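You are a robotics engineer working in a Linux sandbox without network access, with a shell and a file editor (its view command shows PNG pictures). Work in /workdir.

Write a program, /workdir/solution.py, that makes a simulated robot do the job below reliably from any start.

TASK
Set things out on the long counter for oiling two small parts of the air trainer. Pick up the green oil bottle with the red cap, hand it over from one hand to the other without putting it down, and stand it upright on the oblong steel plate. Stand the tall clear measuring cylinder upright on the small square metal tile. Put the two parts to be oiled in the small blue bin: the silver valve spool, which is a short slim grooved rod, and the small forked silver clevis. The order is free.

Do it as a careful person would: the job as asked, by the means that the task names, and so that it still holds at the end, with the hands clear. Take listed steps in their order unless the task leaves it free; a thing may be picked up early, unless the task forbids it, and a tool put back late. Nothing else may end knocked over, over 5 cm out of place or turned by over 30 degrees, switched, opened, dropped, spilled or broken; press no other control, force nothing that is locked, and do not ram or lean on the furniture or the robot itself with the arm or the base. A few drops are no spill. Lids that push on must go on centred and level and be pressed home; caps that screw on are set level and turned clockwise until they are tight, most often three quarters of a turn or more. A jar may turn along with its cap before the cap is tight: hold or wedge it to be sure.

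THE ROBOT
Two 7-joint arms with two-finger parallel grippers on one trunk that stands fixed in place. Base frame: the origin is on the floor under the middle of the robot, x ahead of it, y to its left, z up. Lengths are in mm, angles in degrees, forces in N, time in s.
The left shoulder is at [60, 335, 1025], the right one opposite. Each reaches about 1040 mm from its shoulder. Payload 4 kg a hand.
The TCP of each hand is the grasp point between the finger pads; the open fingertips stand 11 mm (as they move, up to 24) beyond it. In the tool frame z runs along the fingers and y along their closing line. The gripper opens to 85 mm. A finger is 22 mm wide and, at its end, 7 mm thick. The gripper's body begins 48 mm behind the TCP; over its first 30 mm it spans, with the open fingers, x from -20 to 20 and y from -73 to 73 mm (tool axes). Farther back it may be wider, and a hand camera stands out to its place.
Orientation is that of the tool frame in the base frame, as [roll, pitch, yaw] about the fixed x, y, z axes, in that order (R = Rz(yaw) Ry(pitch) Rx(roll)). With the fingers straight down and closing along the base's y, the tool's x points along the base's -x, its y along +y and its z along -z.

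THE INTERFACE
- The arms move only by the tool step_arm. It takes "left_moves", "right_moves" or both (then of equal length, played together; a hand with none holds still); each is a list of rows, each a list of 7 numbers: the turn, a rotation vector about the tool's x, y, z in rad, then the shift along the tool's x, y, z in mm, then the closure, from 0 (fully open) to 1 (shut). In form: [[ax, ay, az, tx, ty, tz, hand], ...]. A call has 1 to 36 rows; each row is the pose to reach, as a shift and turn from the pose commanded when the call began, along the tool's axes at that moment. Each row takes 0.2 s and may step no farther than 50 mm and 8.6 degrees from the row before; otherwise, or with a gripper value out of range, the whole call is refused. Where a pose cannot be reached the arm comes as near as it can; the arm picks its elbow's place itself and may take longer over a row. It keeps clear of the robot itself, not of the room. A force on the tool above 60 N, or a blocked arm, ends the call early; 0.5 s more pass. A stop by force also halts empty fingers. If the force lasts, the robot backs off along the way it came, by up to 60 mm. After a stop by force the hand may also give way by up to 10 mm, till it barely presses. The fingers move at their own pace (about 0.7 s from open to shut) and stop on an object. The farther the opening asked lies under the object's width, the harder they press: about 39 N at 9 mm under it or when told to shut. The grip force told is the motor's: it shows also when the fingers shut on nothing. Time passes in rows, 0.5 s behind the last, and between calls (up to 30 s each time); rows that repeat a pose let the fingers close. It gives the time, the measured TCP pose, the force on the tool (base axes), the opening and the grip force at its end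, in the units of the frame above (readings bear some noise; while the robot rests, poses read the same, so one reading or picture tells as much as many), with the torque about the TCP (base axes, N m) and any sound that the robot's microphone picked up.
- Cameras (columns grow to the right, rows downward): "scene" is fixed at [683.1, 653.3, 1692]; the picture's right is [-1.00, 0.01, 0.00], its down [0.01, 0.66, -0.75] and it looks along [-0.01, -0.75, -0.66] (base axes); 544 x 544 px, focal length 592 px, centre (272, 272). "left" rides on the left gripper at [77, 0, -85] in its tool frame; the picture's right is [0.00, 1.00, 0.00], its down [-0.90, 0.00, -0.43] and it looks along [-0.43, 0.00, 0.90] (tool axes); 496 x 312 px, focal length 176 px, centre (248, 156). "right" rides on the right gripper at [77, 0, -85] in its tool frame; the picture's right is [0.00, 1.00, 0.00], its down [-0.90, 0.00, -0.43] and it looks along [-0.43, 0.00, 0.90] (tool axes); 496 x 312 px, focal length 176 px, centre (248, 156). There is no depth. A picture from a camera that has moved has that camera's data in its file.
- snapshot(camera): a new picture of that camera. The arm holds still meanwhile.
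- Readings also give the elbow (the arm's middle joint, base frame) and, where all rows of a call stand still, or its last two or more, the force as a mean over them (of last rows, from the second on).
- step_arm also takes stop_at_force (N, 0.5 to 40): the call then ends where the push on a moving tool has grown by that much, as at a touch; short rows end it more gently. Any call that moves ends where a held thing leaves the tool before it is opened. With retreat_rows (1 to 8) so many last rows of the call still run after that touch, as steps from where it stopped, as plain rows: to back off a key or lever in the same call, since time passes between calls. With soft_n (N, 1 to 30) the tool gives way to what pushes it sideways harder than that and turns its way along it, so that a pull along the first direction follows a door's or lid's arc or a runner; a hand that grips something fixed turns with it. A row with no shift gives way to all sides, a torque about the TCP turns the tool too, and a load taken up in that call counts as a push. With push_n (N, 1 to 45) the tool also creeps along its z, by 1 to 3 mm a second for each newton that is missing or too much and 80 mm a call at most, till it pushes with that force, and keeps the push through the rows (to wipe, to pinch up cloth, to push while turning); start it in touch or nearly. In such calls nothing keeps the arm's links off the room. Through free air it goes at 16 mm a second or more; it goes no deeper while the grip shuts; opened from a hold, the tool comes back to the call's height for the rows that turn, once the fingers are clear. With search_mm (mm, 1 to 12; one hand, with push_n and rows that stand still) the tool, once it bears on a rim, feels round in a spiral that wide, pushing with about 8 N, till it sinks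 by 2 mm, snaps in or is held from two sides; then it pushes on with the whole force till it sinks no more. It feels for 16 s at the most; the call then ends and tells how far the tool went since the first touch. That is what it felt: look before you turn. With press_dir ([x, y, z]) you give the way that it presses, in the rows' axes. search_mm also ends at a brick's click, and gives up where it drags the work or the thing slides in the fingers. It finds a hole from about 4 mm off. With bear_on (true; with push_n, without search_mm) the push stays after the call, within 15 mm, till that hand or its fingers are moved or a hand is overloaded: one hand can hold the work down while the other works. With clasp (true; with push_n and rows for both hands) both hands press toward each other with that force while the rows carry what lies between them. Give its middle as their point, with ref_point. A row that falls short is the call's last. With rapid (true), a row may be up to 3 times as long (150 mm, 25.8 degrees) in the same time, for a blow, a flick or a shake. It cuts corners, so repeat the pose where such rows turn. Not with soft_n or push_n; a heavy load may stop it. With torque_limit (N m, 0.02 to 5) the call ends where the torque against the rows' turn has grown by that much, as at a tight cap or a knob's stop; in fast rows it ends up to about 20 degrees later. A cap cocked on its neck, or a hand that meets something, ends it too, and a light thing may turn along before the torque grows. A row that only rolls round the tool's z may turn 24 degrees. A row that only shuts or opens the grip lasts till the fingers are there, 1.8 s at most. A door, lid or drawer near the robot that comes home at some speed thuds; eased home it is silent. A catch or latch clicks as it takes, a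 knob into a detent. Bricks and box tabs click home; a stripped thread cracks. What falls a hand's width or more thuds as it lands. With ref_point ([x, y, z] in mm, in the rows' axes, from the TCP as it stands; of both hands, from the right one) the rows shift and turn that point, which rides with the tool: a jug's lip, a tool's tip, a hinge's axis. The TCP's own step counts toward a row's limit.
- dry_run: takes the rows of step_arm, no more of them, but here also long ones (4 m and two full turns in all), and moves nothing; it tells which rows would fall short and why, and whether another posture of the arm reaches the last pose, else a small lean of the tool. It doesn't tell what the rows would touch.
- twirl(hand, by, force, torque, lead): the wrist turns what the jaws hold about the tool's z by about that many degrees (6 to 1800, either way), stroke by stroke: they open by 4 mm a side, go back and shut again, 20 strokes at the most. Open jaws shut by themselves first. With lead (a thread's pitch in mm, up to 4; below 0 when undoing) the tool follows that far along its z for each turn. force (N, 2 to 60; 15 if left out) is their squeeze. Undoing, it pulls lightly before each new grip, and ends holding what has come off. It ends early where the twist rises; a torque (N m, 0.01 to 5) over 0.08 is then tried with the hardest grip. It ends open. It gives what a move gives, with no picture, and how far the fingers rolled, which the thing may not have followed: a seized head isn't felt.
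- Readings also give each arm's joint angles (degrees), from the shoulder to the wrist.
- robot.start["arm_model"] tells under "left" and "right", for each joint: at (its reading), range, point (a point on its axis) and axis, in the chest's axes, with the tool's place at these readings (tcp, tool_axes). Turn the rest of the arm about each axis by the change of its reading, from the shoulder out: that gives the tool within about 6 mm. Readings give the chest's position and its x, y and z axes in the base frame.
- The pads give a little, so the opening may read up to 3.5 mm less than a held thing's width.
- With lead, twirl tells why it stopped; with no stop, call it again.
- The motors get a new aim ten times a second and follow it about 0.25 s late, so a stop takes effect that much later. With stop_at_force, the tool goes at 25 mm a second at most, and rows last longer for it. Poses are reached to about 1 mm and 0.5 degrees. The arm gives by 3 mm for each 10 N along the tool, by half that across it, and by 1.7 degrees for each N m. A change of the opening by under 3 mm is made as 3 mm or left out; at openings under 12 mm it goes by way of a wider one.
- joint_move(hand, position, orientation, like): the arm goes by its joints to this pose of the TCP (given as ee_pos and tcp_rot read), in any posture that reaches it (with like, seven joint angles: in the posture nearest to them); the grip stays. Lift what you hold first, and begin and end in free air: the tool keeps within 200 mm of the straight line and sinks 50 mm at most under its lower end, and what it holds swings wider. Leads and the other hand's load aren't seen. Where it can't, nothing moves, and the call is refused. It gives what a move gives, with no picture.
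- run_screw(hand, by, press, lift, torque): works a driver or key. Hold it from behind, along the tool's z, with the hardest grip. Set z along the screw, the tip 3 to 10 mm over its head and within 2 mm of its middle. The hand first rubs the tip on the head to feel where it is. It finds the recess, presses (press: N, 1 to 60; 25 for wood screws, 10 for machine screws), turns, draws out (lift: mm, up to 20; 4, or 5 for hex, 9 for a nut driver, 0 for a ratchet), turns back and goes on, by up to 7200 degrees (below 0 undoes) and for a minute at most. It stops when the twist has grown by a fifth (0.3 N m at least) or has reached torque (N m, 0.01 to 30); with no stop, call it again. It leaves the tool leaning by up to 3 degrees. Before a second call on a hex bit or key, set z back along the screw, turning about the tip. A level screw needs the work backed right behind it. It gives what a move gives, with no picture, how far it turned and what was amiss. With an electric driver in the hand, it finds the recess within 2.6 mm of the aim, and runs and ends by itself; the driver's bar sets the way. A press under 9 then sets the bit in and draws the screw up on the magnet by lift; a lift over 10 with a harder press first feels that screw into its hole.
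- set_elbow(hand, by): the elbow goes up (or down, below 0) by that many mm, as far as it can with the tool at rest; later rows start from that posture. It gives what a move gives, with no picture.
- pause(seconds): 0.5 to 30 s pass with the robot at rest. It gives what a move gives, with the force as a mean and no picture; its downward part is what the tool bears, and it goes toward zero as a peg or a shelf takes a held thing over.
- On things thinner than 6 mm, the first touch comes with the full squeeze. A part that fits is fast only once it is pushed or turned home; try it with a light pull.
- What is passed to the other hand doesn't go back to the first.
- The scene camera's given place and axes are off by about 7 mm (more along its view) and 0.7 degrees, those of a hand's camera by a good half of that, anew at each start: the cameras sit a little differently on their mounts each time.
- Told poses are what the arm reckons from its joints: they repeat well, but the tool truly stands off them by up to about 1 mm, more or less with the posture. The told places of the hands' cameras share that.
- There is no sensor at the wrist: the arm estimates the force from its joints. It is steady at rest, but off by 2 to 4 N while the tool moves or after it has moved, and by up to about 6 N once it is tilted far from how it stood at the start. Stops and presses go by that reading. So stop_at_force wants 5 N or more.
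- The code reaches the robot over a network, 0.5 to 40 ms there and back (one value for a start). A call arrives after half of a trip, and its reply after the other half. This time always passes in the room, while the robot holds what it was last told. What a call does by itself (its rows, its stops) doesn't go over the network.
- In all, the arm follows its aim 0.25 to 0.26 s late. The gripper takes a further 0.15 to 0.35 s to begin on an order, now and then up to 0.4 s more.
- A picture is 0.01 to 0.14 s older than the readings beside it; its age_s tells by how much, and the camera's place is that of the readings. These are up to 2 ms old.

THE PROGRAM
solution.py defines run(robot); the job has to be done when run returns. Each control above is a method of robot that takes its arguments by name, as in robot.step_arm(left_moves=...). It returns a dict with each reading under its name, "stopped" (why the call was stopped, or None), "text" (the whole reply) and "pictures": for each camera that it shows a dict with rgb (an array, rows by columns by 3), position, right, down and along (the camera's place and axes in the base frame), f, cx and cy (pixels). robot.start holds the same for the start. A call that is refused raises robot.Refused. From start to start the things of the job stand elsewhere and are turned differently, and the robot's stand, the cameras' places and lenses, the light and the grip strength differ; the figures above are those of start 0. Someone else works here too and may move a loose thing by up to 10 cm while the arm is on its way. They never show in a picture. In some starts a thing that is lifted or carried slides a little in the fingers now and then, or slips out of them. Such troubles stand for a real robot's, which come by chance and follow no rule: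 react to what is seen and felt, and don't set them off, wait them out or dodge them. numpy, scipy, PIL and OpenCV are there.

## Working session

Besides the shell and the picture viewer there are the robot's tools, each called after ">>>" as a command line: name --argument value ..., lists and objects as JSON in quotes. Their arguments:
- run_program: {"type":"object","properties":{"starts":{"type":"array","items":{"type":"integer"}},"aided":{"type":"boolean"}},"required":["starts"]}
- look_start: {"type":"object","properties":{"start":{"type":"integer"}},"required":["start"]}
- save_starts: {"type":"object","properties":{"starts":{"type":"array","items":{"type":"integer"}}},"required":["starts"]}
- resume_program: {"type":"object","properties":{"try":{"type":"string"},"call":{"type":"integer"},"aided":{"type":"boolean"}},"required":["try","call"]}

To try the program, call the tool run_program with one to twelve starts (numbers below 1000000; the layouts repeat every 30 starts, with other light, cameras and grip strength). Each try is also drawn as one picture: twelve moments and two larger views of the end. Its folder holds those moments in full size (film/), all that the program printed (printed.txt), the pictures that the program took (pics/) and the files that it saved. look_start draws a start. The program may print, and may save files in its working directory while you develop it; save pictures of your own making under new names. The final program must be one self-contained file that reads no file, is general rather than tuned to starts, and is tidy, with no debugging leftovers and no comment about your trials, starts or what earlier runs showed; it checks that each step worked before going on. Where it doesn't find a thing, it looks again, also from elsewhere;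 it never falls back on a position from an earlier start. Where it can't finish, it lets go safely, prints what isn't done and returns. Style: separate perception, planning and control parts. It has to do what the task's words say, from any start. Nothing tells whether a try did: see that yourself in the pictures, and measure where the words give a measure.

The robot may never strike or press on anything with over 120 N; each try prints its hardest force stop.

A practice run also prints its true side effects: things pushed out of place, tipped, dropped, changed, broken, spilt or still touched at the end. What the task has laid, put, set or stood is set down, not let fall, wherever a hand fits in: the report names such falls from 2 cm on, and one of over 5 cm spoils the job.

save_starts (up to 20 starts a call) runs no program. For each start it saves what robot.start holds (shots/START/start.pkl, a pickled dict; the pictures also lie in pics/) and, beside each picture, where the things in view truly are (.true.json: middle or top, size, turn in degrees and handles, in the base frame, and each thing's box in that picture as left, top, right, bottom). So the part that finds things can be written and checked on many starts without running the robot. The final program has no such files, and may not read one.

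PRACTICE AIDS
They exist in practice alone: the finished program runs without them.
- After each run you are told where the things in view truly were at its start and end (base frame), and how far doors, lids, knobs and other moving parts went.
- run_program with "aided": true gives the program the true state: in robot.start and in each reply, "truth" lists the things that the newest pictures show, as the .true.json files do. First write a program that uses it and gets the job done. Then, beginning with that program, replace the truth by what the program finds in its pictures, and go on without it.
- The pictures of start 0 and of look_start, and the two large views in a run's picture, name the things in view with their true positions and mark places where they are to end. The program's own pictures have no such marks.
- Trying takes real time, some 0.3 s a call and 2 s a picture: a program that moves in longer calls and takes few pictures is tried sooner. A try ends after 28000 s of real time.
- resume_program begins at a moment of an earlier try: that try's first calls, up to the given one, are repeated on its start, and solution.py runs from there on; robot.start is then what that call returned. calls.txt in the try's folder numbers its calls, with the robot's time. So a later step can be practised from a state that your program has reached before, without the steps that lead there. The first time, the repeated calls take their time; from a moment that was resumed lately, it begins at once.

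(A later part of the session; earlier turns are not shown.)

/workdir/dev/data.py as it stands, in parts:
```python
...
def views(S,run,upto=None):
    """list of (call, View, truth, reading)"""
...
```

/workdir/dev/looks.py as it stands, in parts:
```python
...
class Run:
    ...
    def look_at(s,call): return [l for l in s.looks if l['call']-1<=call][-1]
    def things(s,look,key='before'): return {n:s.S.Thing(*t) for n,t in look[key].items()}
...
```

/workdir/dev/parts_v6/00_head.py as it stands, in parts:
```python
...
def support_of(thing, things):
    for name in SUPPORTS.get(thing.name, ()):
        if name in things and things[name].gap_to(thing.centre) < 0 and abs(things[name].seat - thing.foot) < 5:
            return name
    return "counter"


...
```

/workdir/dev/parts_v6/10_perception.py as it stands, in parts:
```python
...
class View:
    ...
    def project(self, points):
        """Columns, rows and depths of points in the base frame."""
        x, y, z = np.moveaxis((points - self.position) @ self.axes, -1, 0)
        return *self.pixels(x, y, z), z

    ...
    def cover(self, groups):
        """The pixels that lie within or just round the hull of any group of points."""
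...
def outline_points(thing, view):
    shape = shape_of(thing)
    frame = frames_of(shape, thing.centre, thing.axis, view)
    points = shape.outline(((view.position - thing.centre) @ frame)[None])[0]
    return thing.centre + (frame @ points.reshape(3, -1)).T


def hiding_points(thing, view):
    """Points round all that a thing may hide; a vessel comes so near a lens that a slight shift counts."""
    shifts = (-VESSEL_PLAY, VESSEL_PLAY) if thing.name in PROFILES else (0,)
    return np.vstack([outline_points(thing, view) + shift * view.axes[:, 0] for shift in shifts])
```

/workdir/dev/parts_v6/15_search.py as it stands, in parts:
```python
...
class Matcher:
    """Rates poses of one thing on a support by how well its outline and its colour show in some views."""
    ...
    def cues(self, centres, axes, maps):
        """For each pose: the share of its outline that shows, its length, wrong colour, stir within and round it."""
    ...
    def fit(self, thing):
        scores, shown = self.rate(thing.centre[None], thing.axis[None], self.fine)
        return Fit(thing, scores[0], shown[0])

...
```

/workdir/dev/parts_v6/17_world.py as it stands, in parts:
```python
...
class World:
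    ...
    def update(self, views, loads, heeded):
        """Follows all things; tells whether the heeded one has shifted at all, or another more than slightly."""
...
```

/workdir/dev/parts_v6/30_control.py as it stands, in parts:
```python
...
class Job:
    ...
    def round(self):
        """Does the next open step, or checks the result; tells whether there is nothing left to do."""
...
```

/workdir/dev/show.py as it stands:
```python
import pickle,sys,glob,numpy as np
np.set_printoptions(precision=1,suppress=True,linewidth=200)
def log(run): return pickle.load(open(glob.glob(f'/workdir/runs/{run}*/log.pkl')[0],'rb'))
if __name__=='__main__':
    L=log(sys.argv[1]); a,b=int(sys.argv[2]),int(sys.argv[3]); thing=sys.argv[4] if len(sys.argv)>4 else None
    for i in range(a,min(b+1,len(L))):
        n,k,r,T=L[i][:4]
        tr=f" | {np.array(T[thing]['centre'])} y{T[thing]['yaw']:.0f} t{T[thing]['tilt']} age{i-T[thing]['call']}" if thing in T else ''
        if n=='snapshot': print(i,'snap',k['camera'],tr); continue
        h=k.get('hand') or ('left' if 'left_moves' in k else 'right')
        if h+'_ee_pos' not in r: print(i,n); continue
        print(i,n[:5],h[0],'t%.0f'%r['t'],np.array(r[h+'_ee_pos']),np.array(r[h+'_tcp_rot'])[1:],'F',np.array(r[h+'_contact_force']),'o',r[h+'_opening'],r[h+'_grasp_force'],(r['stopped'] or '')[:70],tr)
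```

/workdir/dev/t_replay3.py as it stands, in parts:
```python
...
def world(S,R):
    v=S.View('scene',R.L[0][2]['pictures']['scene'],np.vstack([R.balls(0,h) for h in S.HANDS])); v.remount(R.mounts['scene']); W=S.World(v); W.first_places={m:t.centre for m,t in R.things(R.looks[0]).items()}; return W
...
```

>>> run_program --starts '[623,624,625,626,627,628,629,630,631,632,633,634]' --aided true

```text
start 623: the program ran to its end; ended at 537 s after 471 calls; force stops 0; side effects: none; picture: runs/059_start623/film.png
truly, at the start (base frame, mm): air tool oil can middle [809.0, -312.0, 985.0], turned -20.0 degrees; steel slide plate middle [691.0, -91.0, 906.0], turned 47.0 degrees; measuring cylinder middle [562.0, -178.0, 985.0], turned -34.0 degrees; polished metal tile middle [687.0, 201.0, 904.0], turned -14.0 degrees; valve spool middle [746.0, 370.0, 983.0], turned -90.0 degrees; bin blue top [480.0, 155.0, 903.0], turned 57.0 degrees; rod clevis middle [643.0, 94.0, 910.0], turned -130.0 degrees; parts bin middle [480.0, 155.0, 925.0], turned 57.0 degrees; power supply box middle [742.0, 370.0, 937.0], turned -98.0 degrees
truly, at the end (base frame, mm): air tool oil can middle [692.0, -90.0, 997.0], turned 72.0 degrees; steel slide plate middle [691.0, -91.0, 906.0], turned 47.0 degrees; measuring cylinder middle [686.0, 202.0, 994.0], turned -34.0 degrees; polished metal tile middle [687.0, 201.0, 904.0], turned -14.0 degrees; valve spool middle [471.0, 136.0, 911.0], turned -31.0 degrees; bin blue top [480.0, 155.0, 903.0], turned 57.0 degrees; rod clevis middle [491.0, 164.0, 913.0], turned 12.0 degrees; counter reset button middle [703.0, 520.0, 1108.0], slid to -0.0 (shut 0.0, open 5.0); parts bin middle [480.0, 155.0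, 925.0], turned 57.0 degrees; relay box stop button middle [703.0, 575.0, 1108.0], slid to -0.0 (shut 0.0, open 5.0); relay box start button middle [703.0, 630.0, 1108.0], slid to -0.0 (shut 0.0, open 5.0)
truly, parts that move: counter reset button slides from 0 (shut) to 5 (open) mm: -0 at the start, -0 to -0 on the way, -0 at the end; relay box stop button slides from 0 (shut) to 5 (open) mm: -0 at the start, -0 to -0 on the way, -0 at the end; relay box start button slides from 0 (shut) to 5 (open) mm: -0 at the start, -0 to -0 on the way, -0 at the end; fourth cupboard left door turns from 0 (shut) to 100 (open) degrees: 0 at the start, 0 to 0 on the way, 0 at the end
17 bottle r 19 
  call 44 slid bottle to 142
Planning anew: the load has slid too far in the right hand.
  call 48 release bottle true tilt 3 pitch 22
56 bottle r 49 
  call 75 slid bottle to 141
Planning anew: the load has slid too far in the right hand.
  call 79 release bottle true tilt 2 pitch 22
87 clevis l 25 
  call 102 moved clevis [35.8 75.6  0. ]
  call 102 WRONG clevis [101.2  85.6   0. ] tilt 0
Planning anew: the clevis isn't where it was.
  call 106 WRONG clevis [124.2  88.6   0. ] tilt 0
106 clevis l -45 
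Planning anew: the left hand has missed its grip with the clevis.
142 cylinder l 35 
  call 196 release cylinder true tilt 0 pitch 32
201 bottle r 49 
  call 289 release bottle true tilt 0 pitch 18
294 clevis l 6 
  call 315 step_arm stopped in row 8 (left hand): the held thing left the tool; the commanded pose is now the 
Planning anew: the left hand has no hold of the clevis.
339 clevis l 23 
409 spool l 4 
calls 472 looks 90 cpu 149

start 624: the program ran to its end; ended at 315 s after 290 calls; force stops 0; side effects: none; picture: runs/059_start624/film.png
truly, at the start (base frame, mm): air tool oil can middle [545.0, -267.0, 985.0], turned 179.0 degrees; steel slide plate middle [881.0, -305.0, 906.0], turned 37.0 degrees; measuring cylinder middle [715.0, -135.0, 985.0], turned 45.0 degrees; polished metal tile middle [888.0, 131.0, 904.0], turned -5.0 degrees; valve spool middle [839.0, 370.0, 983.0], turned -90.0 degrees; bin blue top [671.0, 165.0, 903.0], turned -92.0 degrees; rod clevis middle [476.0, -184.0, 910.0], turned -40.0 degrees; parts bin middle [671.0, 165.0, 925.0], turned -92.0 degrees
truly, at the end (base frame, mm): air tool oil can middle [880.0, -304.0, 997.0], turned 102.0 degrees; steel slide plate middle [881.0, -305.0, 906.0], turned 37.0 degrees; measuring cylinder middle [888.0, 131.0, 994.0], turned 44.0 degrees; polished metal tile middle [888.0, 131.0, 904.0], turned -5.0 degrees; valve spool middle [671.0, 189.0, 911.0], turned -1.0 degrees; bin blue top [671.0, 165.0, 903.0], turned -92.0 degrees; rod clevis middle [674.0, 147.0, 913.0], turned -47.0 degrees; counter reset button middle [703.0, 520.0, 1108.0], slid to -0.0 (shut 0.0, open 5.0); relay box stop button middle [703.0, 575.0, 1108.0], slid to -0.0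 (shut 0.0, open 5.0); relay box start button middle [703.0, 630.0, 1108.0], slid to -0.0 (shut 0.0, open 5.0)
truly, parts that move: counter reset button slides from 0 (shut) to 5 (open) mm: -0 at the start, -0 to -0 on the way, -0 at the end; relay box stop button slides from 0 (shut) to 5 (open) mm: -0 at the start, -0 to -0 on the way, -0 at the end; relay box start button slides from 0 (shut) to 5 (open) mm: -0 at the start, -0 to -0 on the way, -0 at the end; air motor lever turns from -28 (shut) to 28 (open) degrees: 0 at the start, 0 to 0 on the way, 0 at the end; relay box power switch turns from 0 (shut) to 90 (open) degrees: 0 at the start, 0 to 0 on the way, 0 at the end; fourth cupboard right door turns from 0 (shut) to 100 (open) degrees: 0 at the start, 0 to 0 on the way, 0 at the end; air trainer valve lever turns from -28 (shut) to 28 (open) degrees: -28 at the start, -28 to -28 on the way, -28 at the end
17 bottle l 18 
  call 99 release bottle true tilt 0 pitch 18
104 cylinder l 36 
  call 156 release cylinder true tilt 0 pitch 32
161 clevis l 28 
231 spool l 3 
calls 291 looks 60 cpu 93

start 625: the program ran to its end; ended at 377 s after 344 calls; force stops 0; side effects: none; picture: runs/059_start625/film.png
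truly, at the start (base frame, mm): air tool oil can middle [534.0, -395.0, 985.0], turned 69.0 degrees; steel slide plate middle [886.0, -221.0, 906.0], turned -129.0 degrees; measuring cylinder middle [583.0, -234.0, 985.0], turned 15.0 degrees; polished metal tile middle [855.0, -49.0, 904.0], turned -98.0 degrees; valve spool middle [875.0, 270.0, 983.0], turned -90.0 degrees; bin blue top [482.0, -80.0, 903.0], turned 71.0 degrees; rod clevis middle [700.0, -21.0, 910.0], turned -58.0 degrees; parts bin middle [482.0, -80.0, 925.0], turned 71.0 degrees
truly, at the end (base frame, mm): air tool oil can middle [890.0, -220.0, 997.0], turned 29.0 degrees; steel slide plate middle [886.0, -221.0, 906.0], turned -129.0 degrees; measuring cylinder middle [855.0, -48.0, 994.0], turned 15.0 degrees; polished metal tile middle [855.0, -49.0, 904.0], turned -98.0 degrees; valve spool middle [490.0, -65.0, 911.0], turned -20.0 degrees; bin blue top [482.0, -80.0, 903.0], turned 70.0 degrees; rod clevis middle [484.0, -98.0, 913.0], turned -64.0 degrees; relay box stop button middle [703.0, 475.0, 1108.0], slid to -0.0 (shut 0.0, open 5.0); relay box start button middle [703.0, 530.0, 1108.0], slid to -0.0 (shut 0.0, open 5.0)
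truly, parts that move: counter reset button slides from 0 (shut) to 5 (open) mm: -0 at the start, -0 to -0 on the way, -0 at the end; relay box stop button slides from 0 (shut) to 5 (open) mm: -0 at the start, -0 to -0 on the way, -0 at the end; relay box start button slides from 0 (shut) to 5 (open) mm: -0 at the start, -0 to -0 on the way, -0 at the end; relay box power switch turns from 0 (shut) to 90 (open) degrees: 0 at the start, 0 to 0 on the way, 0 at the end
  find WRONG supply [6.9 3.1 0.5]
17 cylinder l 36 
  call 67 release cylinder true tilt 0 pitch 32
72 bottle l 19 
  call 168 release bottle true tilt 0 pitch 18
173 clevis l 22 
241 spool l -5 
  call 258 step_arm stopped in row 2 (left hand): the held thing left the tool; the commanded pose is now the 
Planning anew: the left hand has no hold of the spool.
283 spool l -5 
calls 345 looks 67 cpu 98

start 626: the program ran to its end; ended at 358 s after 330 calls; force stops 0; side effects: none; picture: runs/059_start626/film.png
truly, at the start (base frame, mm): air tool oil can middle [627.0, -597.0, 985.0], turned -46.0 degrees; steel slide plate middle [689.0, -300.0, 906.0], turned 63.0 degrees; measuring cylinder middle [552.0, -145.0, 985.0], turned -134.0 degrees; polished metal tile middle [774.0, 37.0, 904.0], turned 89.0 degrees; valve spool middle [907.0, 270.0, 983.0], turned -90.0 degrees; bin blue top [648.0, 16.0, 903.0], turned 98.0 degrees; rod clevis middle [455.0, -79.0, 910.0], turned 52.0 degrees; parts bin middle [648.0, 16.0, 925.0], turned 98.0 degrees
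truly, at the end (base frame, mm): air tool oil can middle [689.0, -301.0, 997.0], turned 124.0 degrees; steel slide plate middle [689.0, -300.0, 906.0], turned 63.0 degrees; measuring cylinder middle [773.0, 36.0, 994.0], turned -113.0 degrees; polished metal tile middle [774.0, 37.0, 904.0], turned 89.0 degrees; valve spool middle [624.0, 10.0, 911.0], turned -82.0 degrees; bin blue top [648.0, 14.0, 903.0], turned 99.0 degrees; rod clevis middle [662.0, 19.0, 913.0], turned 53.0 degrees; relay box stop button middle [703.0, 475.0, 1108.0], slid to -0.0 (shut 0.0, open 5.0); relay box start button middle [703.0, 530.0, 1108.0], slid to -0.0 (shut 0.0, open 5.0); relay box power switch middle [709.0, 610.0, 1148.0], turned to 0.0 degrees (shut 0.0, open 90.0)
truly, parts that move: counter reset button slides from 0 (shut) to 5 (open) mm: -0 at the start, -0 to -0 on the way, -0 at the end; relay box power switch turns from 0 (shut) to 90 (open) degrees: 0 at the start, 0 to 0 on the way, 0 at the end; relay box stop button slides from 0 (shut) to 5 (open) mm: -0 at the start, -0 to -0 on the way, -0 at the end; relay box start button slides from 0 (shut) to 5 (open) mm: -0 at the start, -0 to -0 on the way, -0 at the end; air trainer valve lever turns from -28 (shut) to 28 (open) degrees: -28 at the start, -28 to -28 on the way, -28 at the end
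17 cylinder l 36 
  call 63 release cylinder true tilt 0 pitch 32
68 bottle r 8 
  call 172 release bottle true tilt 0 pitch 22
177 clevis r 34 
238 spool l -3 
calls 331 looks 68 cpu 115

start 627: the program ran to its end; ended at 378 s after 356 calls; force stops 0; side effects: none; picture: runs/059_start627/film.png
truly, at the start (base frame, mm): air tool oil can middle [504.0, -423.0, 985.0], turned 121.0 degrees; steel slide plate middle [779.0, -100.0, 906.0], turned 66.0 degrees; measuring cylinder middle [543.0, -306.0, 985.0], turned -50.0 degrees; polished metal tile middle [751.0, 43.0, 904.0], turned 103.0 degrees; valve spool middle [691.0, 320.0, 983.0], turned -90.0 degrees; bin blue top [489.0, 184.0, 903.0], turned 108.0 degrees; rod clevis middle [535.0, -12.0, 910.0], turned 72.0 degrees; parts bin middle [489.0, 184.0, 925.0], turned 108.0 degrees; power supply box middle [687.0, 321.0, 937.0], turned -98.0 degrees
truly, at the end (base frame, mm): air tool oil can middle [778.0, -100.0, 997.0], turned 133.0 degrees; steel slide plate middle [779.0, -100.0, 906.0], turned 66.0 degrees; measuring cylinder middle [753.0, 41.0, 994.0], turned -52.0 degrees; polished metal tile middle [751.0, 43.0, 904.0], turned 103.0 degrees; valve spool middle [491.0, 160.0, 911.0], turned -162.0 degrees; bin blue top [488.0, 183.0, 903.0], turned 107.0 degrees; rod clevis middle [486.0, 197.0, 913.0], turned 62.0 degrees; counter reset button middle [703.0, 470.0, 1108.0], slid to -0.0 (shut 0.0, open 5.0); parts bin middle [488.0, 183.0, 925.0], turned 107.0 degrees; relay box stop button middle [703.0, 525.0, 1108.0], slid to -0.0 (shut 0.0, open 5.0); relay box start button middle [703.0, 580.0, 1108.0], slid to -0.0 (shut 0.0, open 5.0); power supply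 box middle [687.0, 321.0, 937.0], turned -98.0 degrees
truly, parts that move: counter reset button slides from 0 (shut) to 5 (open) mm: -0 at the start, -0 to -0 on the way, -0 at the end; relay box stop button slides from 0 (shut) to 5 (open) mm: -0 at the start, -0 to -0 on the way, -0 at the end; relay box start button slides from 0 (shut) to 5 (open) mm: -0 at the start, -0 to -0 on the way, -0 at the end; fourth cupboard left door turns from 0 (shut) to 100 (open) degrees: 0 at the start, 0 to 0 on the way, 0 at the end
17 cylinder l 36 
  call 41 slid cylinder to 120
  call 67 release cylinder true tilt 1 pitch 32
72 bottle l 19 
  call 100 slid bottle to 109
Planning anew: the left hand has no hold of the bottle.
137 bottle l 49 
  call 219 release bottle true tilt 0 pitch 18
224 clevis l 20 
286 spool l 9 
calls 357 looks 70 cpu 101

start 628: the program ran to its end; ended at 344 s after 314 calls; force stops 0; side effects: none; picture: runs/059_start628/film.png
truly, at the start (base frame, mm): air tool oil can middle [534.0, -459.0, 985.0], turned 13.0 degrees; steel slide plate middle [882.0, -409.0, 906.0], turned -3.0 degrees; measuring cylinder middle [482.0, -235.0, 985.0], turned -150.0 degrees; polished metal tile middle [613.0, -229.0, 904.0], turned 77.0 degrees; valve spool middle [780.0, 198.0, 983.0], turned -90.0 degrees; bin blue top [465.0, 174.0, 903.0], turned -120.0 degrees; rod clevis middle [617.0, -353.0, 910.0], turned -86.0 degrees; parts bin middle [465.0, 174.0, 925.0], turned -120.0 degrees; power supply box middle [776.0, 198.0, 937.0], turned -98.0 degrees
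truly, at the end (base frame, mm): air tool oil can middle [883.0, -410.0, 997.0], turned -62.0 degrees; steel slide plate middle [882.0, -409.0, 906.0], turned -3.0 degrees; measuring cylinder middle [611.0, -227.0, 994.0], turned -142.0 degrees; polished metal tile middle [613.0, -229.0, 904.0], turned 77.0 degrees; valve spool middle [446.0, 136.0, 911.0], turned -29.0 degrees; bin blue top [465.0, 174.0, 903.0], turned -120.0 degrees; rod clevis middle [468.0, 187.0, 913.0], turned -75.0 degrees; counter reset button middle [703.0, 470.0, 1108.0], slid to -0.0 (shut 0.0, open 5.0); parts bin middle [465.0, 174.0, 925.0], turned -120.0 degrees; relay box stop button middle [703.0, 525.0, 1108.0], slid to -0.0 (shut 0.0, open 5.0); relay box start button middle [703.0, 580.0, 1108.0], slid to -0.0 (shut 0.0, open 5.0)
truly, parts that move: counter reset button slides from 0 (shut) to 5 (open) mm: -0 at the start, -0 to -0 on the way, -0 at the end; relay box stop button slides from 0 (shut) to 5 (open) mm: -0 at the start, -0 to -0 on the way, -0 at the end; relay box start button slides from 0 (shut) to 5 (open) mm: -0 at the start, -0 to -0 on the way, -0 at the end; air motor lever turns from -28 (shut) to 28 (open) degrees: 0 at the start, 0 to 0 on the way, 0 at the end; fourth cupboard left door turns from 0 (shut) to 100 (open) degrees: 0 at the start, 0 to 0 on the way, 0 at the end
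17 cylinder l 36 
  call 59 release cylinder true tilt 0 pitch 32
64 bottle l 12 
  call 152 release bottle true tilt 0 pitch 17
157 clevis r 28 
231 spool l -1 
  call 310 WRONG spool [ 7.2 15.   0. ] tilt 79
calls 315 looks 66 cpu 116

start 629: the program ran to its end; ended at 324 s after 312 calls; force stops 0; side effects: none; picture: runs/059_start629/film.png
truly, at the start (base frame, mm): air tool oil can middle [483.0, -514.0, 985.0], turned -38.0 degrees; steel slide plate middle [659.0, -230.0, 906.0], turned 52.0 degrees; measuring cylinder middle [527.0, -214.0, 985.0], turned -69.0 degrees; polished metal tile middle [693.0, 114.0, 904.0], turned 134.0 degrees; valve spool middle [672.0, 270.0, 983.0], turned -90.0 degrees; bin blue top [494.0, 171.0, 903.0], turned 53.0 degrees; rod clevis middle [487.0, -83.0, 910.0], turned 75.0 degrees; parts bin middle [494.0, 171.0, 925.0], turned 53.0 degrees; power supply box middle [668.0, 271.0, 937.0], turned -98.0 degrees
truly, at the end (base frame, mm): air tool oil can middle [660.0, -230.0, 997.0], turned 178.0 degrees; steel slide plate middle [659.0, -230.0, 906.0], turned 52.0 degrees; measuring cylinder middle [693.0, 116.0, 994.0], turned -39.0 degrees; polished metal tile middle [693.0, 114.0, 904.0], turned 134.0 degrees; valve spool middle [512.0, 175.0, 911.0], turned -82.0 degrees; bin blue top [494.0, 171.0, 903.0], turned 53.0 degrees; rod clevis middle [487.0, 168.0, 913.0], turned 98.0 degrees; counter reset button middle [703.0, 420.0, 1108.0], slid to -0.0 (shut 0.0, open 5.0); relay box stop button middle [703.0, 475.0, 1108.0], slid to -0.0 (shut 0.0, open 5.0); relay box start button middle [703.0, 530.0, 1108.0], slid to -0.0 (shut 0.0, open 5.0); parts bin middle [494.0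, 171.0, 925.0], turned 53.0 degrees; relay box power switch middle [709.0, 610.0, 1148.0], turned to 0.0 degrees (shut 0.0, open 90.0); power supply box middle [668.0, 271.0, 937.0], turned -98.0 degrees; valve body middle [672.0, -530.0, 917.0], turned -90.0 degrees
truly, parts that move: counter reset button slides from 0 (shut) to 5 (open) mm: -0 at the start, -0 to -0 on the way, -0 at the end; relay box stop button slides from 0 (shut) to 5 (open) mm: -0 at the start, -0 to -0 on the way, -0 at the end; relay box start button slides from 0 (shut) to 5 (open) mm: -0 at the start, -0 to -0 on the way, -0 at the end; relay box power switch turns from 0 (shut) to 90 (open) degrees: 0 at the start, 0 to 0 on the way, 0 at the end; fourth cupboard left door turns from 0 (shut) to 100 (open) degrees: 0 at the start, 0 to 0 on the way, 0 at the end
17 cylinder l 36 
  call 63 release cylinder true tilt 0 pitch 32
68 bottle r 19 
  call 175 release bottle true tilt 0 pitch 18
180 clevis l 20 
250 spool l 7 
calls 313 looks 65 cpu 94

start 630: the program ran to its end; ended at 329 s after 307 calls; force stops 0; side effects: none; picture: runs/059_start630/film.png
truly, at the start (base frame, mm): air tool oil can middle [477.0, -425.0, 985.0], turned 146.0 degrees; steel slide plate middle [858.0, -147.0, 906.0], turned -132.0 degrees; measuring cylinder middle [646.0, -442.0, 985.0], turned 151.0 degrees; polished metal tile middle [902.0, 62.0, 904.0], turned -130.0 degrees; valve spool middle [827.0, 270.0, 983.0], turned -90.0 degrees; bin blue top [473.0, 41.0, 903.0], turned 14.0 degrees; rod clevis middle [540.0, -170.0, 910.0], turned -34.0 degrees; parts bin middle [473.0, 41.0, 925.0], turned 14.0 degrees
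truly, at the end (base frame, mm): air tool oil can middle [860.0, -147.0, 997.0], turned 69.0 degrees; steel slide plate middle [858.0, -147.0, 906.0], turned -132.0 degrees; measuring cylinder middle [902.0, 63.0, 994.0], turned 165.0 degrees; polished metal tile middle [902.0, 62.0, 904.0], turned -130.0 degrees; valve spool middle [447.0, 33.0, 911.0], turned -75.0 degrees; bin blue top [473.0, 41.0, 903.0], turned 14.0 degrees; rod clevis middle [488.0, 40.0, 913.0], turned -30.0 degrees; relay box stop button middle [703.0, 475.0, 1108.0], slid to -0.0 (shut 0.0, open 5.0); relay box start button middle [703.0, 530.0, 1108.0], slid to -0.0 (shut 0.0, open 5.0)
truly, parts that move: counter reset button slides from 0 (shut) to 5 (open) mm: -0 at the start, -0 to -0 on the way, -0 at the end; relay box stop button slides from 0 (shut) to 5 (open) mm: -0 at the start, -0 to -0 on the way, -0 at the end; relay box start button slides from 0 (shut) to 5 (open) mm: -0 at the start, -0 to -0 on the way, -0 at the end; relay box power switch turns from 0 (shut) to 90 (open) degrees: 0 at the start, 0 to 0 on the way, 0 at the end; fourth cupboard right door turns from 0 (shut) to 100 (open) degrees: 0 at the start, 0 to 0 on the way, 0 at the end; fourth cupboard left door turns from 0 (shut) to 100 (open) degrees: 0 at the start, 0 to 0 on the way, 0 at the end
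17 bottle l 18 
  call 117 release bottle true tilt 0 pitch 18
122 cylinder r 30 
  call 172 release cylinder true tilt 0 pitch 32
177 clevis l 25 
245 spool l -6 
calls 308 looks 64 cpu 97

start 631: the program ran to its end; ended at 332 s after 300 calls; force stops 0; side effects: none; picture: runs/059_start631/film.png
truly, at the start (base frame, mm): air tool oil can middle [774.0, -285.0, 985.0], turned -71.0 degrees; steel slide plate middle [883.0, -119.0, 906.0], turned 22.0 degrees; measuring cylinder middle [606.0, 44.0, 985.0], turned 35.0 degrees; polished metal tile middle [856.0, 67.0, 904.0], turned 80.0 degrees; valve spool middle [879.0, 320.0, 983.0], turned -90.0 degrees; bin blue top [719.0, 206.0, 903.0], turned -86.0 degrees; rod clevis middle [607.0, -262.0, 910.0], turned -138.0 degrees
truly, at the end (base frame, mm): air tool oil can middle [884.0, -118.0, 997.0], turned -142.0 degrees; steel slide plate middle [883.0, -119.0, 906.0], turned 22.0 degrees; measuring cylinder middle [856.0, 66.0, 994.0], turned 35.0 degrees; polished metal tile middle [856.0, 67.0, 904.0], turned 80.0 degrees; valve spool middle [701.0, 204.0, 911.0], turned -87.0 degrees; bin blue top [719.0, 206.0, 903.0], turned -86.0 degrees; rod clevis middle [734.0, 195.0, 913.0], turned -128.0 degrees; counter reset button middle [703.0, 470.0, 1108.0], slid to -0.0 (shut 0.0, open 5.0); relay box stop button middle [703.0, 525.0, 1108.0], slid to -0.0 (shut 0.0, open 5.0); relay box start button middle [703.0, 580.0, 1108.0], slid to -0.0 (shut 0.0, open 5.0)
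truly, parts that move: counter reset button slides from 0 (shut) to 5 (open) mm: -0 at the start, -0 to -0 on the way, -0 at the end; relay box stop button slides from 0 (shut) to 5 (open) mm: -0 at the start, -0 to -0 on the way, -0 at the end; relay box start button slides from 0 (shut) to 5 (open) mm: -0 at the start, -0 to -0 on the way, -0 at the end; fourth cupboard right door turns from 0 (shut) to 100 (open) degrees: 0 at the start, 0 to 0 on the way, 0 at the end
17 bottle l 7 
  call 109 release bottle true tilt 0 pitch 18
114 cylinder r 36 
  call 156 release cylinder true tilt 0 pitch 32
161 clevis l 16 
225 spool l -3 
calls 301 looks 62 cpu 108

start 632: the program ran to its end; ended at 614 s after 508 calls; force stops 0; side effects: none; picture: runs/059_start632/film.png
truly, at the start (base frame, mm): air tool oil can middle [857.0, -612.0, 985.0], turned 74.0 degrees; steel slide plate middle [945.0, -418.0, 906.0], turned 38.0 degrees; measuring cylinder middle [736.0, -249.0, 985.0], turned 36.0 degrees; polished metal tile middle [835.0, -234.0, 904.0], turned 58.0 degrees; valve spool middle [902.0, 270.0, 983.0], turned -90.0 degrees; bin blue top [649.0, 178.0, 903.0], turned 100.0 degrees; rod clevis middle [584.0, -104.0, 910.0], turned -122.0 degrees; parts bin middle [649.0, 178.0, 925.0], turned 100.0 degrees
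truly, at the end (base frame, mm): air tool oil can middle [944.0, -421.0, 997.0], turned -64.0 degrees; steel slide plate middle [945.0, -418.0, 906.0], turned 38.0 degrees; measuring cylinder middle [834.0, -235.0, 994.0], turned 36.0 degrees; polished metal tile middle [835.0, -234.0, 904.0], turned 58.0 degrees; valve spool middle [644.0, 179.0, 911.0], turned -126.0 degrees; bin blue top [649.0, 178.0, 903.0], turned 100.0 degrees; rod clevis middle [662.0, 166.0, 913.0], turned -126.0 degrees; counter reset button middle [753.0, 420.0, 1108.0], slid to -0.0 (shut 0.0, open 5.0)
truly, parts that move: counter reset button slides from 0 (shut) to 5 (open) mm: -0 at the start, -0 to -0 on the way, -0 at the end; shock absorber rod slides from 0 (shut) to 23 (open) mm: -0 at the start, -0 to -0 on the way, -0 at the end; fourth cupboard left door turns from 0 (shut) to 100 (open) degrees: 0 at the start, 0 to 0 on the way, 0 at the end
17 bottle r 7 aside
  call 37 step_arm stopped in row 6 (right hand): the held thing left the tool; the commanded pose is now the
Planning anew: the right hand has no hold of the bottle.
60 bottle r 8 aside
  call 129 release bottle true tilt 0 pitch 32
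134 bottle l 8 
  call 237 release bottle true tilt 0 pitch 22
242 cylinder r 30 
  call 276 release cylinder true tilt 0 pitch 32
281 clevis l 21 
  call 308 step_arm stopped in row 5 (left hand): the held thing left the tool; the commanded pose is now the 
Planning anew: the left hand has no hold of the clevis.
334 clevis l 21 
400 spool l -5 
Planning anew: the left hand has no hold of the spool.
442 spool l 3 
calls 509 looks 93 cpu 195

start 633: the program ran to its end; ended at 345 s after 331 calls; force stops 0; side effects: none; picture: runs/059_start633/film.png
truly, at the start (base frame, mm): air tool oil can middle [494.0, -510.0, 985.0], turned 101.0 degrees; steel slide plate middle [736.0, -282.0, 906.0], turned -66.0 degrees; measuring cylinder middle [694.0, -413.0, 985.0], turned 49.0 degrees; polished metal tile middle [871.0, -58.0, 904.0], turned -85.0 degrees; valve spool middle [780.0, 189.0, 983.0], turned -90.0 degrees; bin blue top [592.0, 115.0, 903.0], turned 20.0 degrees; rod clevis middle [543.0, -280.0, 910.0], turned -36.0 degrees; parts bin middle [592.0, 115.0, 925.0], turned 20.0 degrees; power supply box middle [776.0, 189.0, 937.0], turned -98.0 degrees
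truly, at the end (base frame, mm): air tool oil can middle [736.0, -283.0, 997.0], turned 26.0 degrees; steel slide plate middle [736.0, -282.0, 906.0], turned -66.0 degrees; measuring cylinder middle [870.0, -57.0, 994.0], turned 48.0 degrees; polished metal tile middle [871.0, -58.0, 904.0], turned -85.0 degrees; valve spool middle [564.0, 103.0, 911.0], turned -71.0 degrees; bin blue top [592.0, 115.0, 903.0], turned 20.0 degrees; rod clevis middle [608.0, 113.0, 913.0], turned -26.0 degrees; counter reset button middle [703.0, 470.0, 1108.0], slid to -0.0 (shut 0.0, open 5.0); relay box stop button middle [703.0, 525.0, 1108.0], slid to -0.0 (shut 0.0, open 5.0); relay box start button middle [703.0, 580.0, 1108.0], slid to -0.0 (shut 0.0, open 5.0)
truly, parts that move: counter reset button slides from 0 (shut) to 5 (open) mm: -0 at the start, -0 to -0 on the way, -0 at the end; relay box stop button slides from 0 (shut) to 5 (open) mm: -0 at the start, -0 to -0 on the way, -0 at the end; relay box start button slides from 0 (shut) to 5 (open) mm: -0 at the start, -0 to -0 on the way, -0 at the end; shock absorber rod slides from 0 (shut) to 23 (open) mm: -0 at the start, -0 to -0 on the way, -0 at the end; fourth cupboard right door turns from 0 (shut) to 100 (open) degrees: 0 at the start, 0 to 0 on the way, 0 at the end
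17 bottle l 6 
  call 49 slid bottle to 143
Planning anew: the load has slid too far in the left hand.
  call 53 release bottle true tilt 0 pitch 22
61 bottle l 46 
  call 76 slid bottle to 115
  call 140 release bottle true tilt 0 pitch 22
145 cylinder r 34 
  call 165 slid cylinder to 118
  call 199 release cylinder true tilt 1 pitch 32
204 clevis l 24 
280 spool l 0 
  call 285 WRONG spool [ 6.  -0.8  0. ] tilt 0
calls 332 looks 69 cpu 109

start 634: the program ran to its end; ended at 327 s after 306 calls; force stops 0; side effects: none; picture: runs/059_start634/film.png
truly, at the start (base frame, mm): air tool oil can middle [563.0, -516.0, 985.0], turned 12.0 degrees; steel slide plate middle [765.0, -349.0, 906.0], turned 122.0 degrees; measuring cylinder middle [508.0, -18.0, 985.0], turned 150.0 degrees; polished metal tile middle [880.0, -7.0, 904.0], turned -112.0 degrees; valve spool middle [860.0, 320.0, 983.0], turned -90.0 degrees; bin blue top [639.0, 173.0, 903.0], turned 126.0 degrees; rod clevis middle [775.0, 77.0, 910.0], turned -100.0 degrees; parts bin middle [639.0, 173.0, 925.0], turned 126.0 degrees
truly, at the end (base frame, mm): air tool oil can middle [765.0, -350.0, 997.0], turned -1.0 degrees; steel slide plate middle [765.0, -349.0, 906.0], turned 122.0 degrees; measuring cylinder middle [879.0, -8.0, 994.0], turned 143.0 degrees; polished metal tile middle [880.0, -7.0, 904.0], turned -112.0 degrees; valve spool middle [629.0, 173.0, 911.0], turned -99.0 degrees; bin blue top [639.0, 173.0, 903.0], turned 126.0 degrees; rod clevis middle [655.0, 169.0, 913.0], turned -99.0 degrees; relay box stop button middle [703.0, 525.0, 1108.0], slid to -0.0 (shut 0.0, open 5.0); relay box start button middle [703.0, 580.0, 1108.0],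 slid to -0.0 (shut 0.0, open 5.0)
truly, parts that move: relay box stop button slides from 0 (shut) to 5 (open) mm: -0 at the start, -0 to -0 on the way, -0 at the end; relay box start button slides from 0 (shut) to 5 (open) mm: -0 at the start, -0 to -0 on the way, -0 at the end; air motor lever turns from -28 (shut) to 28 (open) degrees: 0 at the start, 0 to 0 on the way, 0 at the end; counter reset button slides from 0 (shut) to 5 (open) mm: -0 at the start, -0 to -0 on the way, -0 at the end
17 bottle l -3 
  call 108 release bottle true tilt 0 pitch 17
113 cylinder l 32 
  call 168 release cylinder true tilt 0 pitch 32
173 clevis l 19 
239 spool l 2 
calls 307 looks 63 cpu 99
```

```bash
cd /workdir/dev; cp final_v6.py ../solution.py
```

```text
(no output)
```

```bash
cd /workdir/dev; export OMP_NUM_THREADS=1 OPENBLAS_NUM_THREADS=1; python3 p_follow.py 059_start623 102 clevis; python3 show.py 059_start623 87 125 clevis | cut -c1-200
```

```text
{'bin': array([480.6, 152.9, 925. ]), 'valve': array([ 749.5, -430.5,  918. ]), 'supply': array([745. , 369.4, 937.5]), 'plate': array([691., -91., 906.]), 'tile': array([686.9, 199.1, 904.5]), 'clevis': array([642.5,  94. , 910. ]), 'spool': array([746. , 368.6, 983. ]), 'cylinder': array([ 561.9, -178.6,  985. ]), 'bottle': array([ 788.2, -257.5,  985. ])}
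{'bottle': array([ 788., -258.,  985.]), 'plate': array([691., -91., 906.]), 'cylinder': array([ 562., -178.,  985.]), 'tile': array([687., 201., 904.]), 'spool': array([746., 370., 983.]), 'bin': array([480., 155., 925.]), 'clevis': array([577.,  84., 910.]), 'supply': array([742., 370., 937.]), 'valve': array([ 746., -430.,  917.])}
gone False
 [-0.00 400 o-0.00 w0.14] [0.00 8 o0.00 w0.27] [0.00 287 o0.01 w0.17] [-0.00 105 o-0.02 w0.11] [0.04 8 o0.07 w0.52]
 [0.33 202 o0.39 w0.92] [0.22 45 o0.23 w0.87] [0.12 34 o0.16 w0.58] [0.24 123 o0.34 w0.90] [-0.00 45 o-0.00 w0.11]
87 snap right  | [643.  94. 910.] y-130 t0 age0
88 joint r t133 [ 523.9 -610.  1085.5] [-30.9   6.1] F [0.7 1.6 0.1] o 85.2 0.0   | [643.  94. 910.] y-130 t0 age0
89 joint r t137 [ 349.9 -500.4 1230.1] [-34.9   9.9] F [-1.   0.9 -1.8] o 85.2 0.1   | [643.  94. 910.] y-130 t0 age0
90 step_ l t138 [ 360.1  380.1 1230.1] [-35.  -15.2] F [-1.1  0.6  0.1] o 44.4 0.1   | [643.  94. 910.] y-130 t0 age0
91 joint l t144 [ 613.8  180.8 1075.7] [-5.5 39. ] F [-0.4  1.7  1.2] o 44.4 0.0   | [643.  94. 910.] y-130 t0 age0
92 snap scene  | [643.  94. 910.] y-130 t0 age0
93 snap left  | [643.  94. 910.] y-130 t0 age0
94 snap right  | [643.  94. 910.] y-130 t0 age0
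95 joint l t147 [ 631.    80.1 1012.2] [-9.9 50.1] F [-1.4 -0.1  1.2] o 44.4 0.0   | [643.  94. 910.] y-130 t0 age0
96 snap scene  | [643.  94. 910.] y-130 t0 age0
97 snap left  | [643.  94. 910.] y-130 t0 age0
98 snap right  | [643.  94. 910.] y-130 t0 age0
99 step_ l t150 [636.7  87.2 961.9] [-10.   50.7] F [-1.3  1.3  0.7] o 44.4 0.1   | [577.  84. 910.] y-120 t0 age0
100 snap scene  | [577.  84. 910.] y-120 t0 age0
101 snap left  | [577.  84. 910.] y-120 t0 age0
102 snap right  | [577.  84. 910.] y-120 t0 age0
103 step_ l t153 [ 630.8   79.6 1012.9] [-9.9 50.1] F [-1.   2.   0.4] o 44.4 0.0   | [554.  81. 910.] y-118 t0 age0
104 snap scene  | [554.  81. 910.] y-118 t0 age0
105 snap left  | [554.  81. 910.] y-118 t0 age0
106 snap right  | [554.  81. 910.] y-118 t0 age0
107 step_ l t164 [ 630.9   79.9 1012.7] [-9.9 50.1] F [-1.1  2.1  0.5] o 57.2 0.0   | [554.  81. 910.] y-118 t0 age0
108 joint l t166 [ 663.2  130.6 1009.1] [-20.   69.1] F [-2.3  1.3  0.8] o 57.2 0.2   | [554.  81. 910.] y-118 t0 age0
109 snap scene  | [554.  81. 910.] y-118 t0 age0
110 snap left  | [554.  81. 910.] y-118 t0 age0
111 snap right  | [554.  81. 910.] y-118 t0 age0
112 step_ l t169 [669.  146.7 963. ] [-20.1  69. ] F [-1.8  1.1 -1. ] o 57.2 0.0   | [554.  81. 910.] y-118 t0 age0
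113 snap scene  | [554.  81. 910.] y-118 t0 age0
114 snap left  | [554.  81. 910.] y-118 t0 age0
115 snap right  | [554.  81. 910.] y-118 t0 age0
116 step_ l t172 [674.2 157.5 929. ] [-20.1  69. ] F [-1.1  0.8  0.1] o 57.2 0.1   | [554.  81. 910.] y-118 t0 age0
117 step_ l t173 [674.2 157.6 929.4] [-20.1  69. ] F [-1.   0.8  0.2] o 57.2 0.0   | [554.  81. 910.] y-118 t0 age0
118 step_ l t175 [674.2 157.6 929.5] [-20.1  69. ] F [-1.1  0.9  0.2] o 40.4 0.1   | [554.  81. 910.] y-118 t0 age0
119 step_ l t176 [674.2 157.5 929.5] [-20.1  69. ] F [-1.1  1.   0.2] o 57.2 0.1   | [554.  81. 910.] y-118 t0 age0
120 step_ l t178 [ 663.   130.8 1009.9] [-20.1  69. ] F [-2.4  1.6 -0.3] o 57.2 0.0   | [554.  81. 910.] y-118 t0 age0
121 snap scene  | [554.  81. 910.] y-118 t0 age0
122 snap left  | [554.  81. 910.] y-118 t0 age0
123 snap right  | [554.  81. 910.] y-118 t0 age0
124 joint l t187 [ 360.5  379.7 1230.1] [-34.9 -15.1] F [-0.9  0.4 -0.2] o 57.2 0.1   | [554.  81. 910.] y-118 t0 age0
125 step_ l t188 [ 360.5  379.7 1230.1] [-34.9 -15.1] F [-0.9  0.3 -0.1] o 85.2 0.1   | [554.  81. 910.] y-118 t0 age0
```

View /workdir/dev/m0.png

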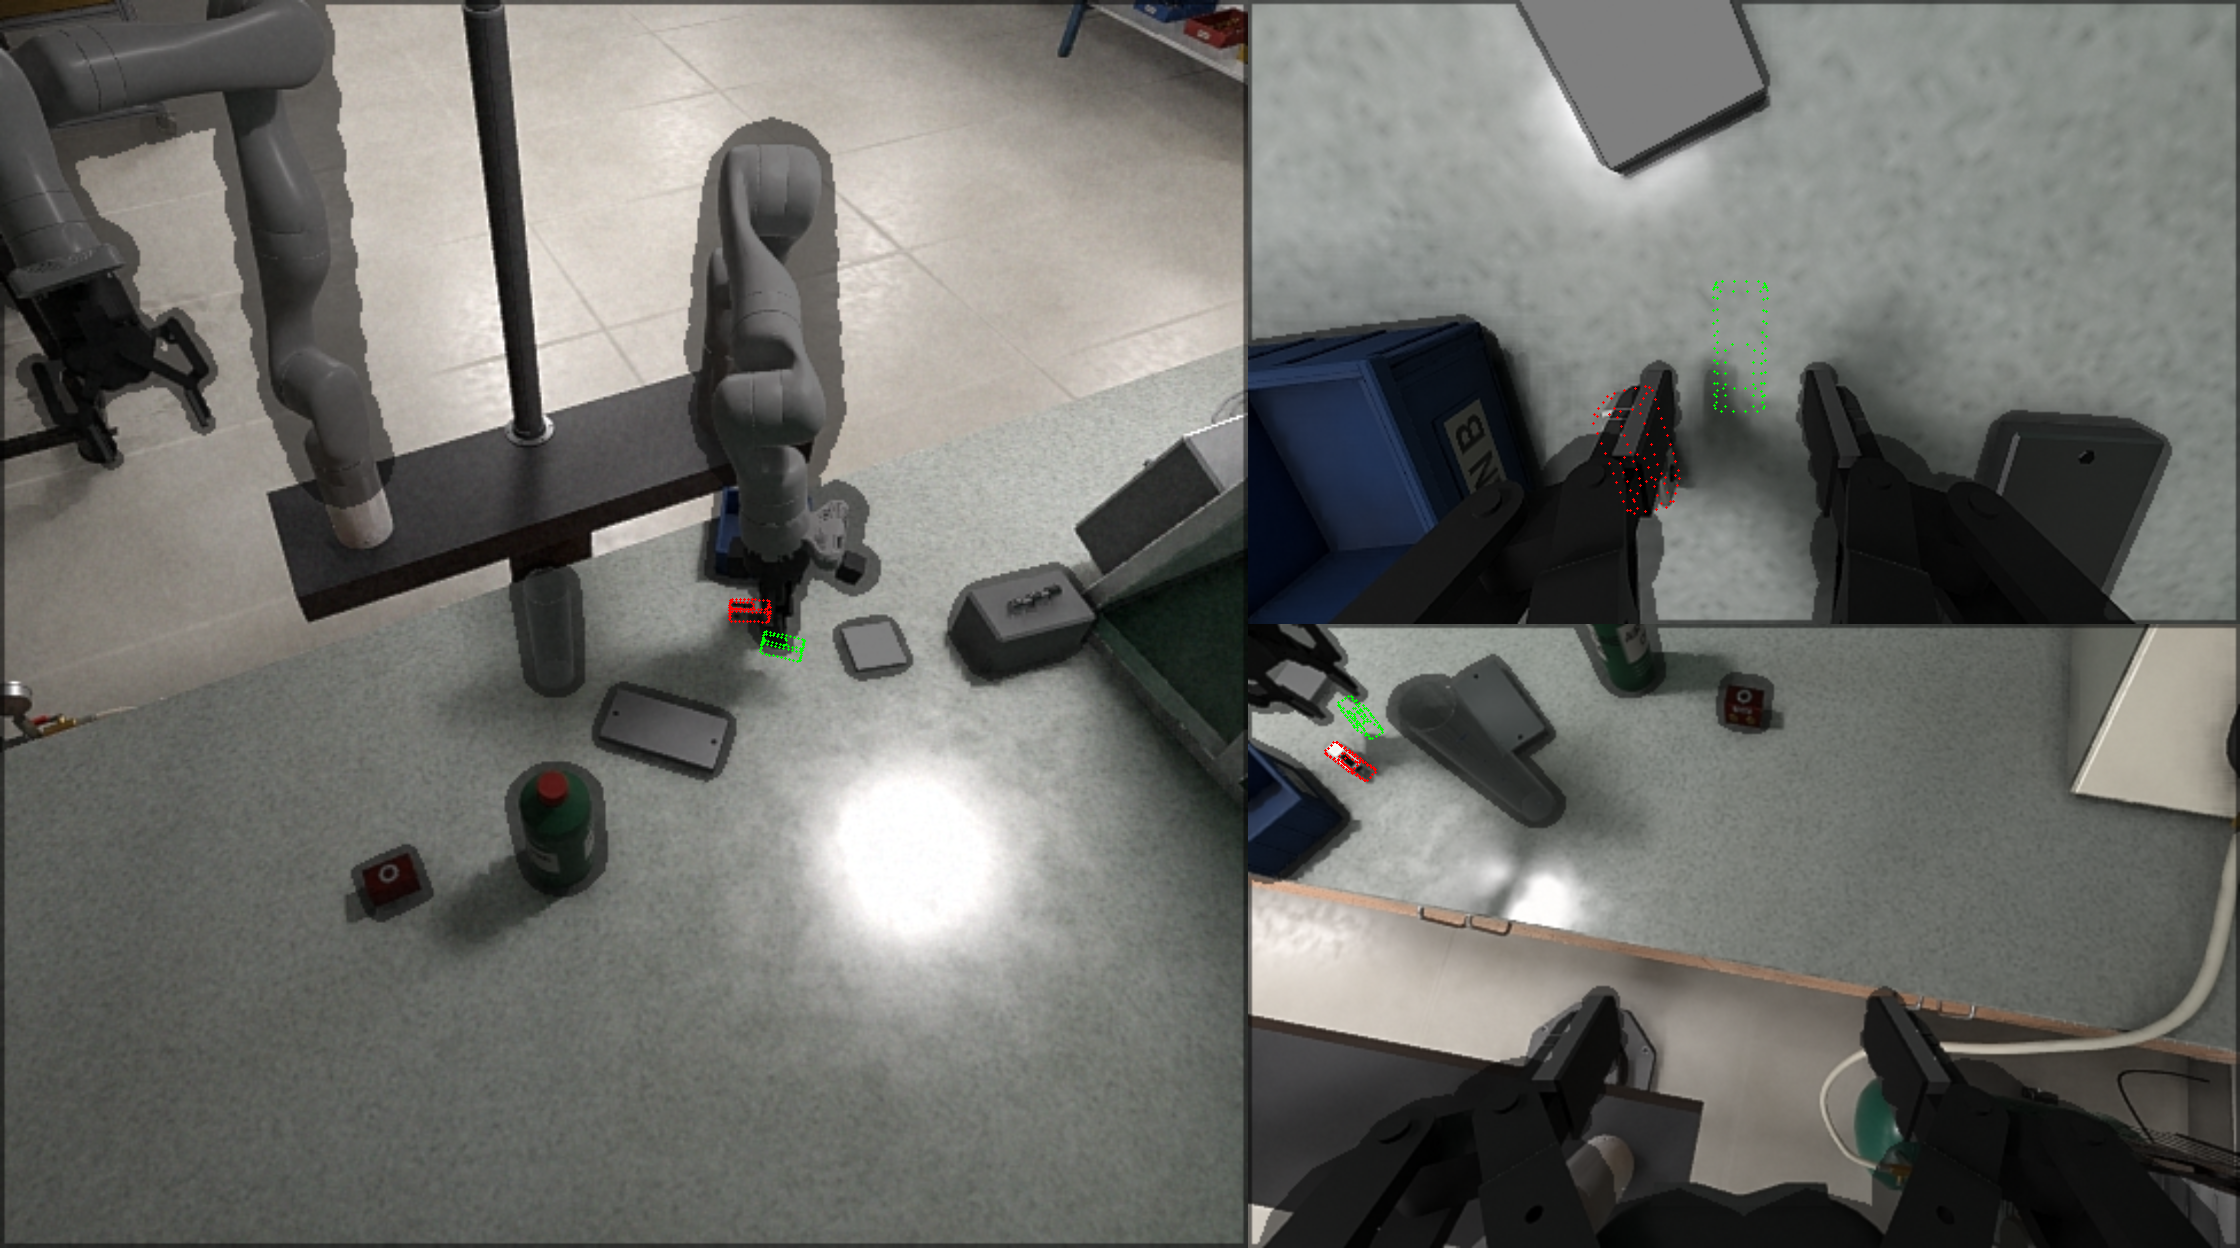

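```bash
cd /workdir/dev; export OMP_NUM_THREADS=1 OPENBLAS_NUM_THREADS=1; cat > t_623.py <<'E'
import sys,numpy as np,cv2,looks
from t_replay3 import MODS,world
S=MODS['new']; run='059_start623'; n='clevis'
R=looks.Run(S,run); ims=[]
for call in (102,106,111,115):
    lk=R.look_at(call); W=world(S,R); W.things=R.things(lk); vs=R.views(lk); ghost=R.things(lk,'after')[n]
    W.update(vs,{},None); print(call,'clevis',W.things[n].centre,W.gone[n],'tile',R.things(lk)['tile'].centre,R.things(lk)['tile'].yaw,W.things['tile'].centre,W.things['tile'].yaw,'ghost',ghost.centre,ghost.yaw,ghost.on_end)
    s=''
    for sub in (vs,vs[:1],vs[1:2],vs[2:]):
        m=S.Matcher(ghost,sub,W.things,S.support_of(ghost,W.things)); f=m.fit(ghost); c=m.cues(ghost.centre[None],ghost.axis[None],m.fine); s+=f' [{f.score:.2f} {f.shown:.0f} o{c[0][0]:.2f} w{c[3][0]:.2f} a{c[4][0]:.2f}]'
    print(s)
    v=vs[1]; im=np.uint8(v.rgb).copy(); mask=~(v.free&~v.cover(S.hiding_points(o,v) for k,o in W.things.items() if k!=n)); im[mask,2]=255; im=cv2.resize(im,None,fx=2,fy=2)
    for x,y,z in zip(*v.project(S.outline_points(ghost,v))): cv2.circle(im,(int(round((x+.5)*2)),int(round((y+.5)*2))),1,(255,0,0),-1)
    ims.append(im)
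cv2.imwrite('m0.png',np.vstack([np.hstack(ims[:2]),np.hstack(ims[2:])])[...,::-1])
E
python3 t_623.py
```

```text
102 clevis [678.2 169.6 910. ] False tile [686.9 199.1 904.5] 76.09595716581248 [687.2 202.  904.5] 76.09595716581248 ghost [678.2 169.6 910. ] -20.99997121426291 False
 [0.40 157 o0.23 w0.81 a0.06] [0.00 0 o0.00 w0.20 a0.20] [0.40 157 o0.23 w0.81 a0.06] [0.00 0 o0.00 w0.20 a0.20]
106 clevis [678.2 169.6 910. ] False tile [687.2 202.  904.5] 76.09595716581248 [687.2 202.  904.5] 76.09595716581248 ghost [678.2 169.6 910. ] -20.99997121426291 False
 [0.35 105 o0.22 w0.76 a0.06] [0.00 0 o0.00 w0.20 a0.20] [0.35 105 o0.22 w0.76 a0.06] [0.00 0 o0.00 w0.20 a0.20]
111 clevis [678.2 169.6 910. ] False tile [687.2 202.  904.5] 76.09595716581248 [687.2 202.  904.5] 76.09595716581248 ghost [678.2 169.6 910. ] -20.99997121426291 False
 [0.01 52 o0.01 w0.50 a0.14] [0.00 0 o0.00 w0.20 a0.20] [0.01 52 o0.01 w0.50 a0.14] [0.00 0 o0.00 w0.20 a0.20]
115 clevis [678.2 169.6 910. ] False tile [687.2 202.  904.5] 76.09595716581248 [687.2 202.  904.5] 76.09595716581248 ghost [678.2 169.6 910. ] -20.99997121426291 False
 [-0.01 60 o-0.03 w0.31 a0.20] [0.00 0 o0.00 w0.20 a0.20] [-0.01 60 o-0.03 w0.31 a0.20] [0.00 0 o0.00 w0.20 a0.20]
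```

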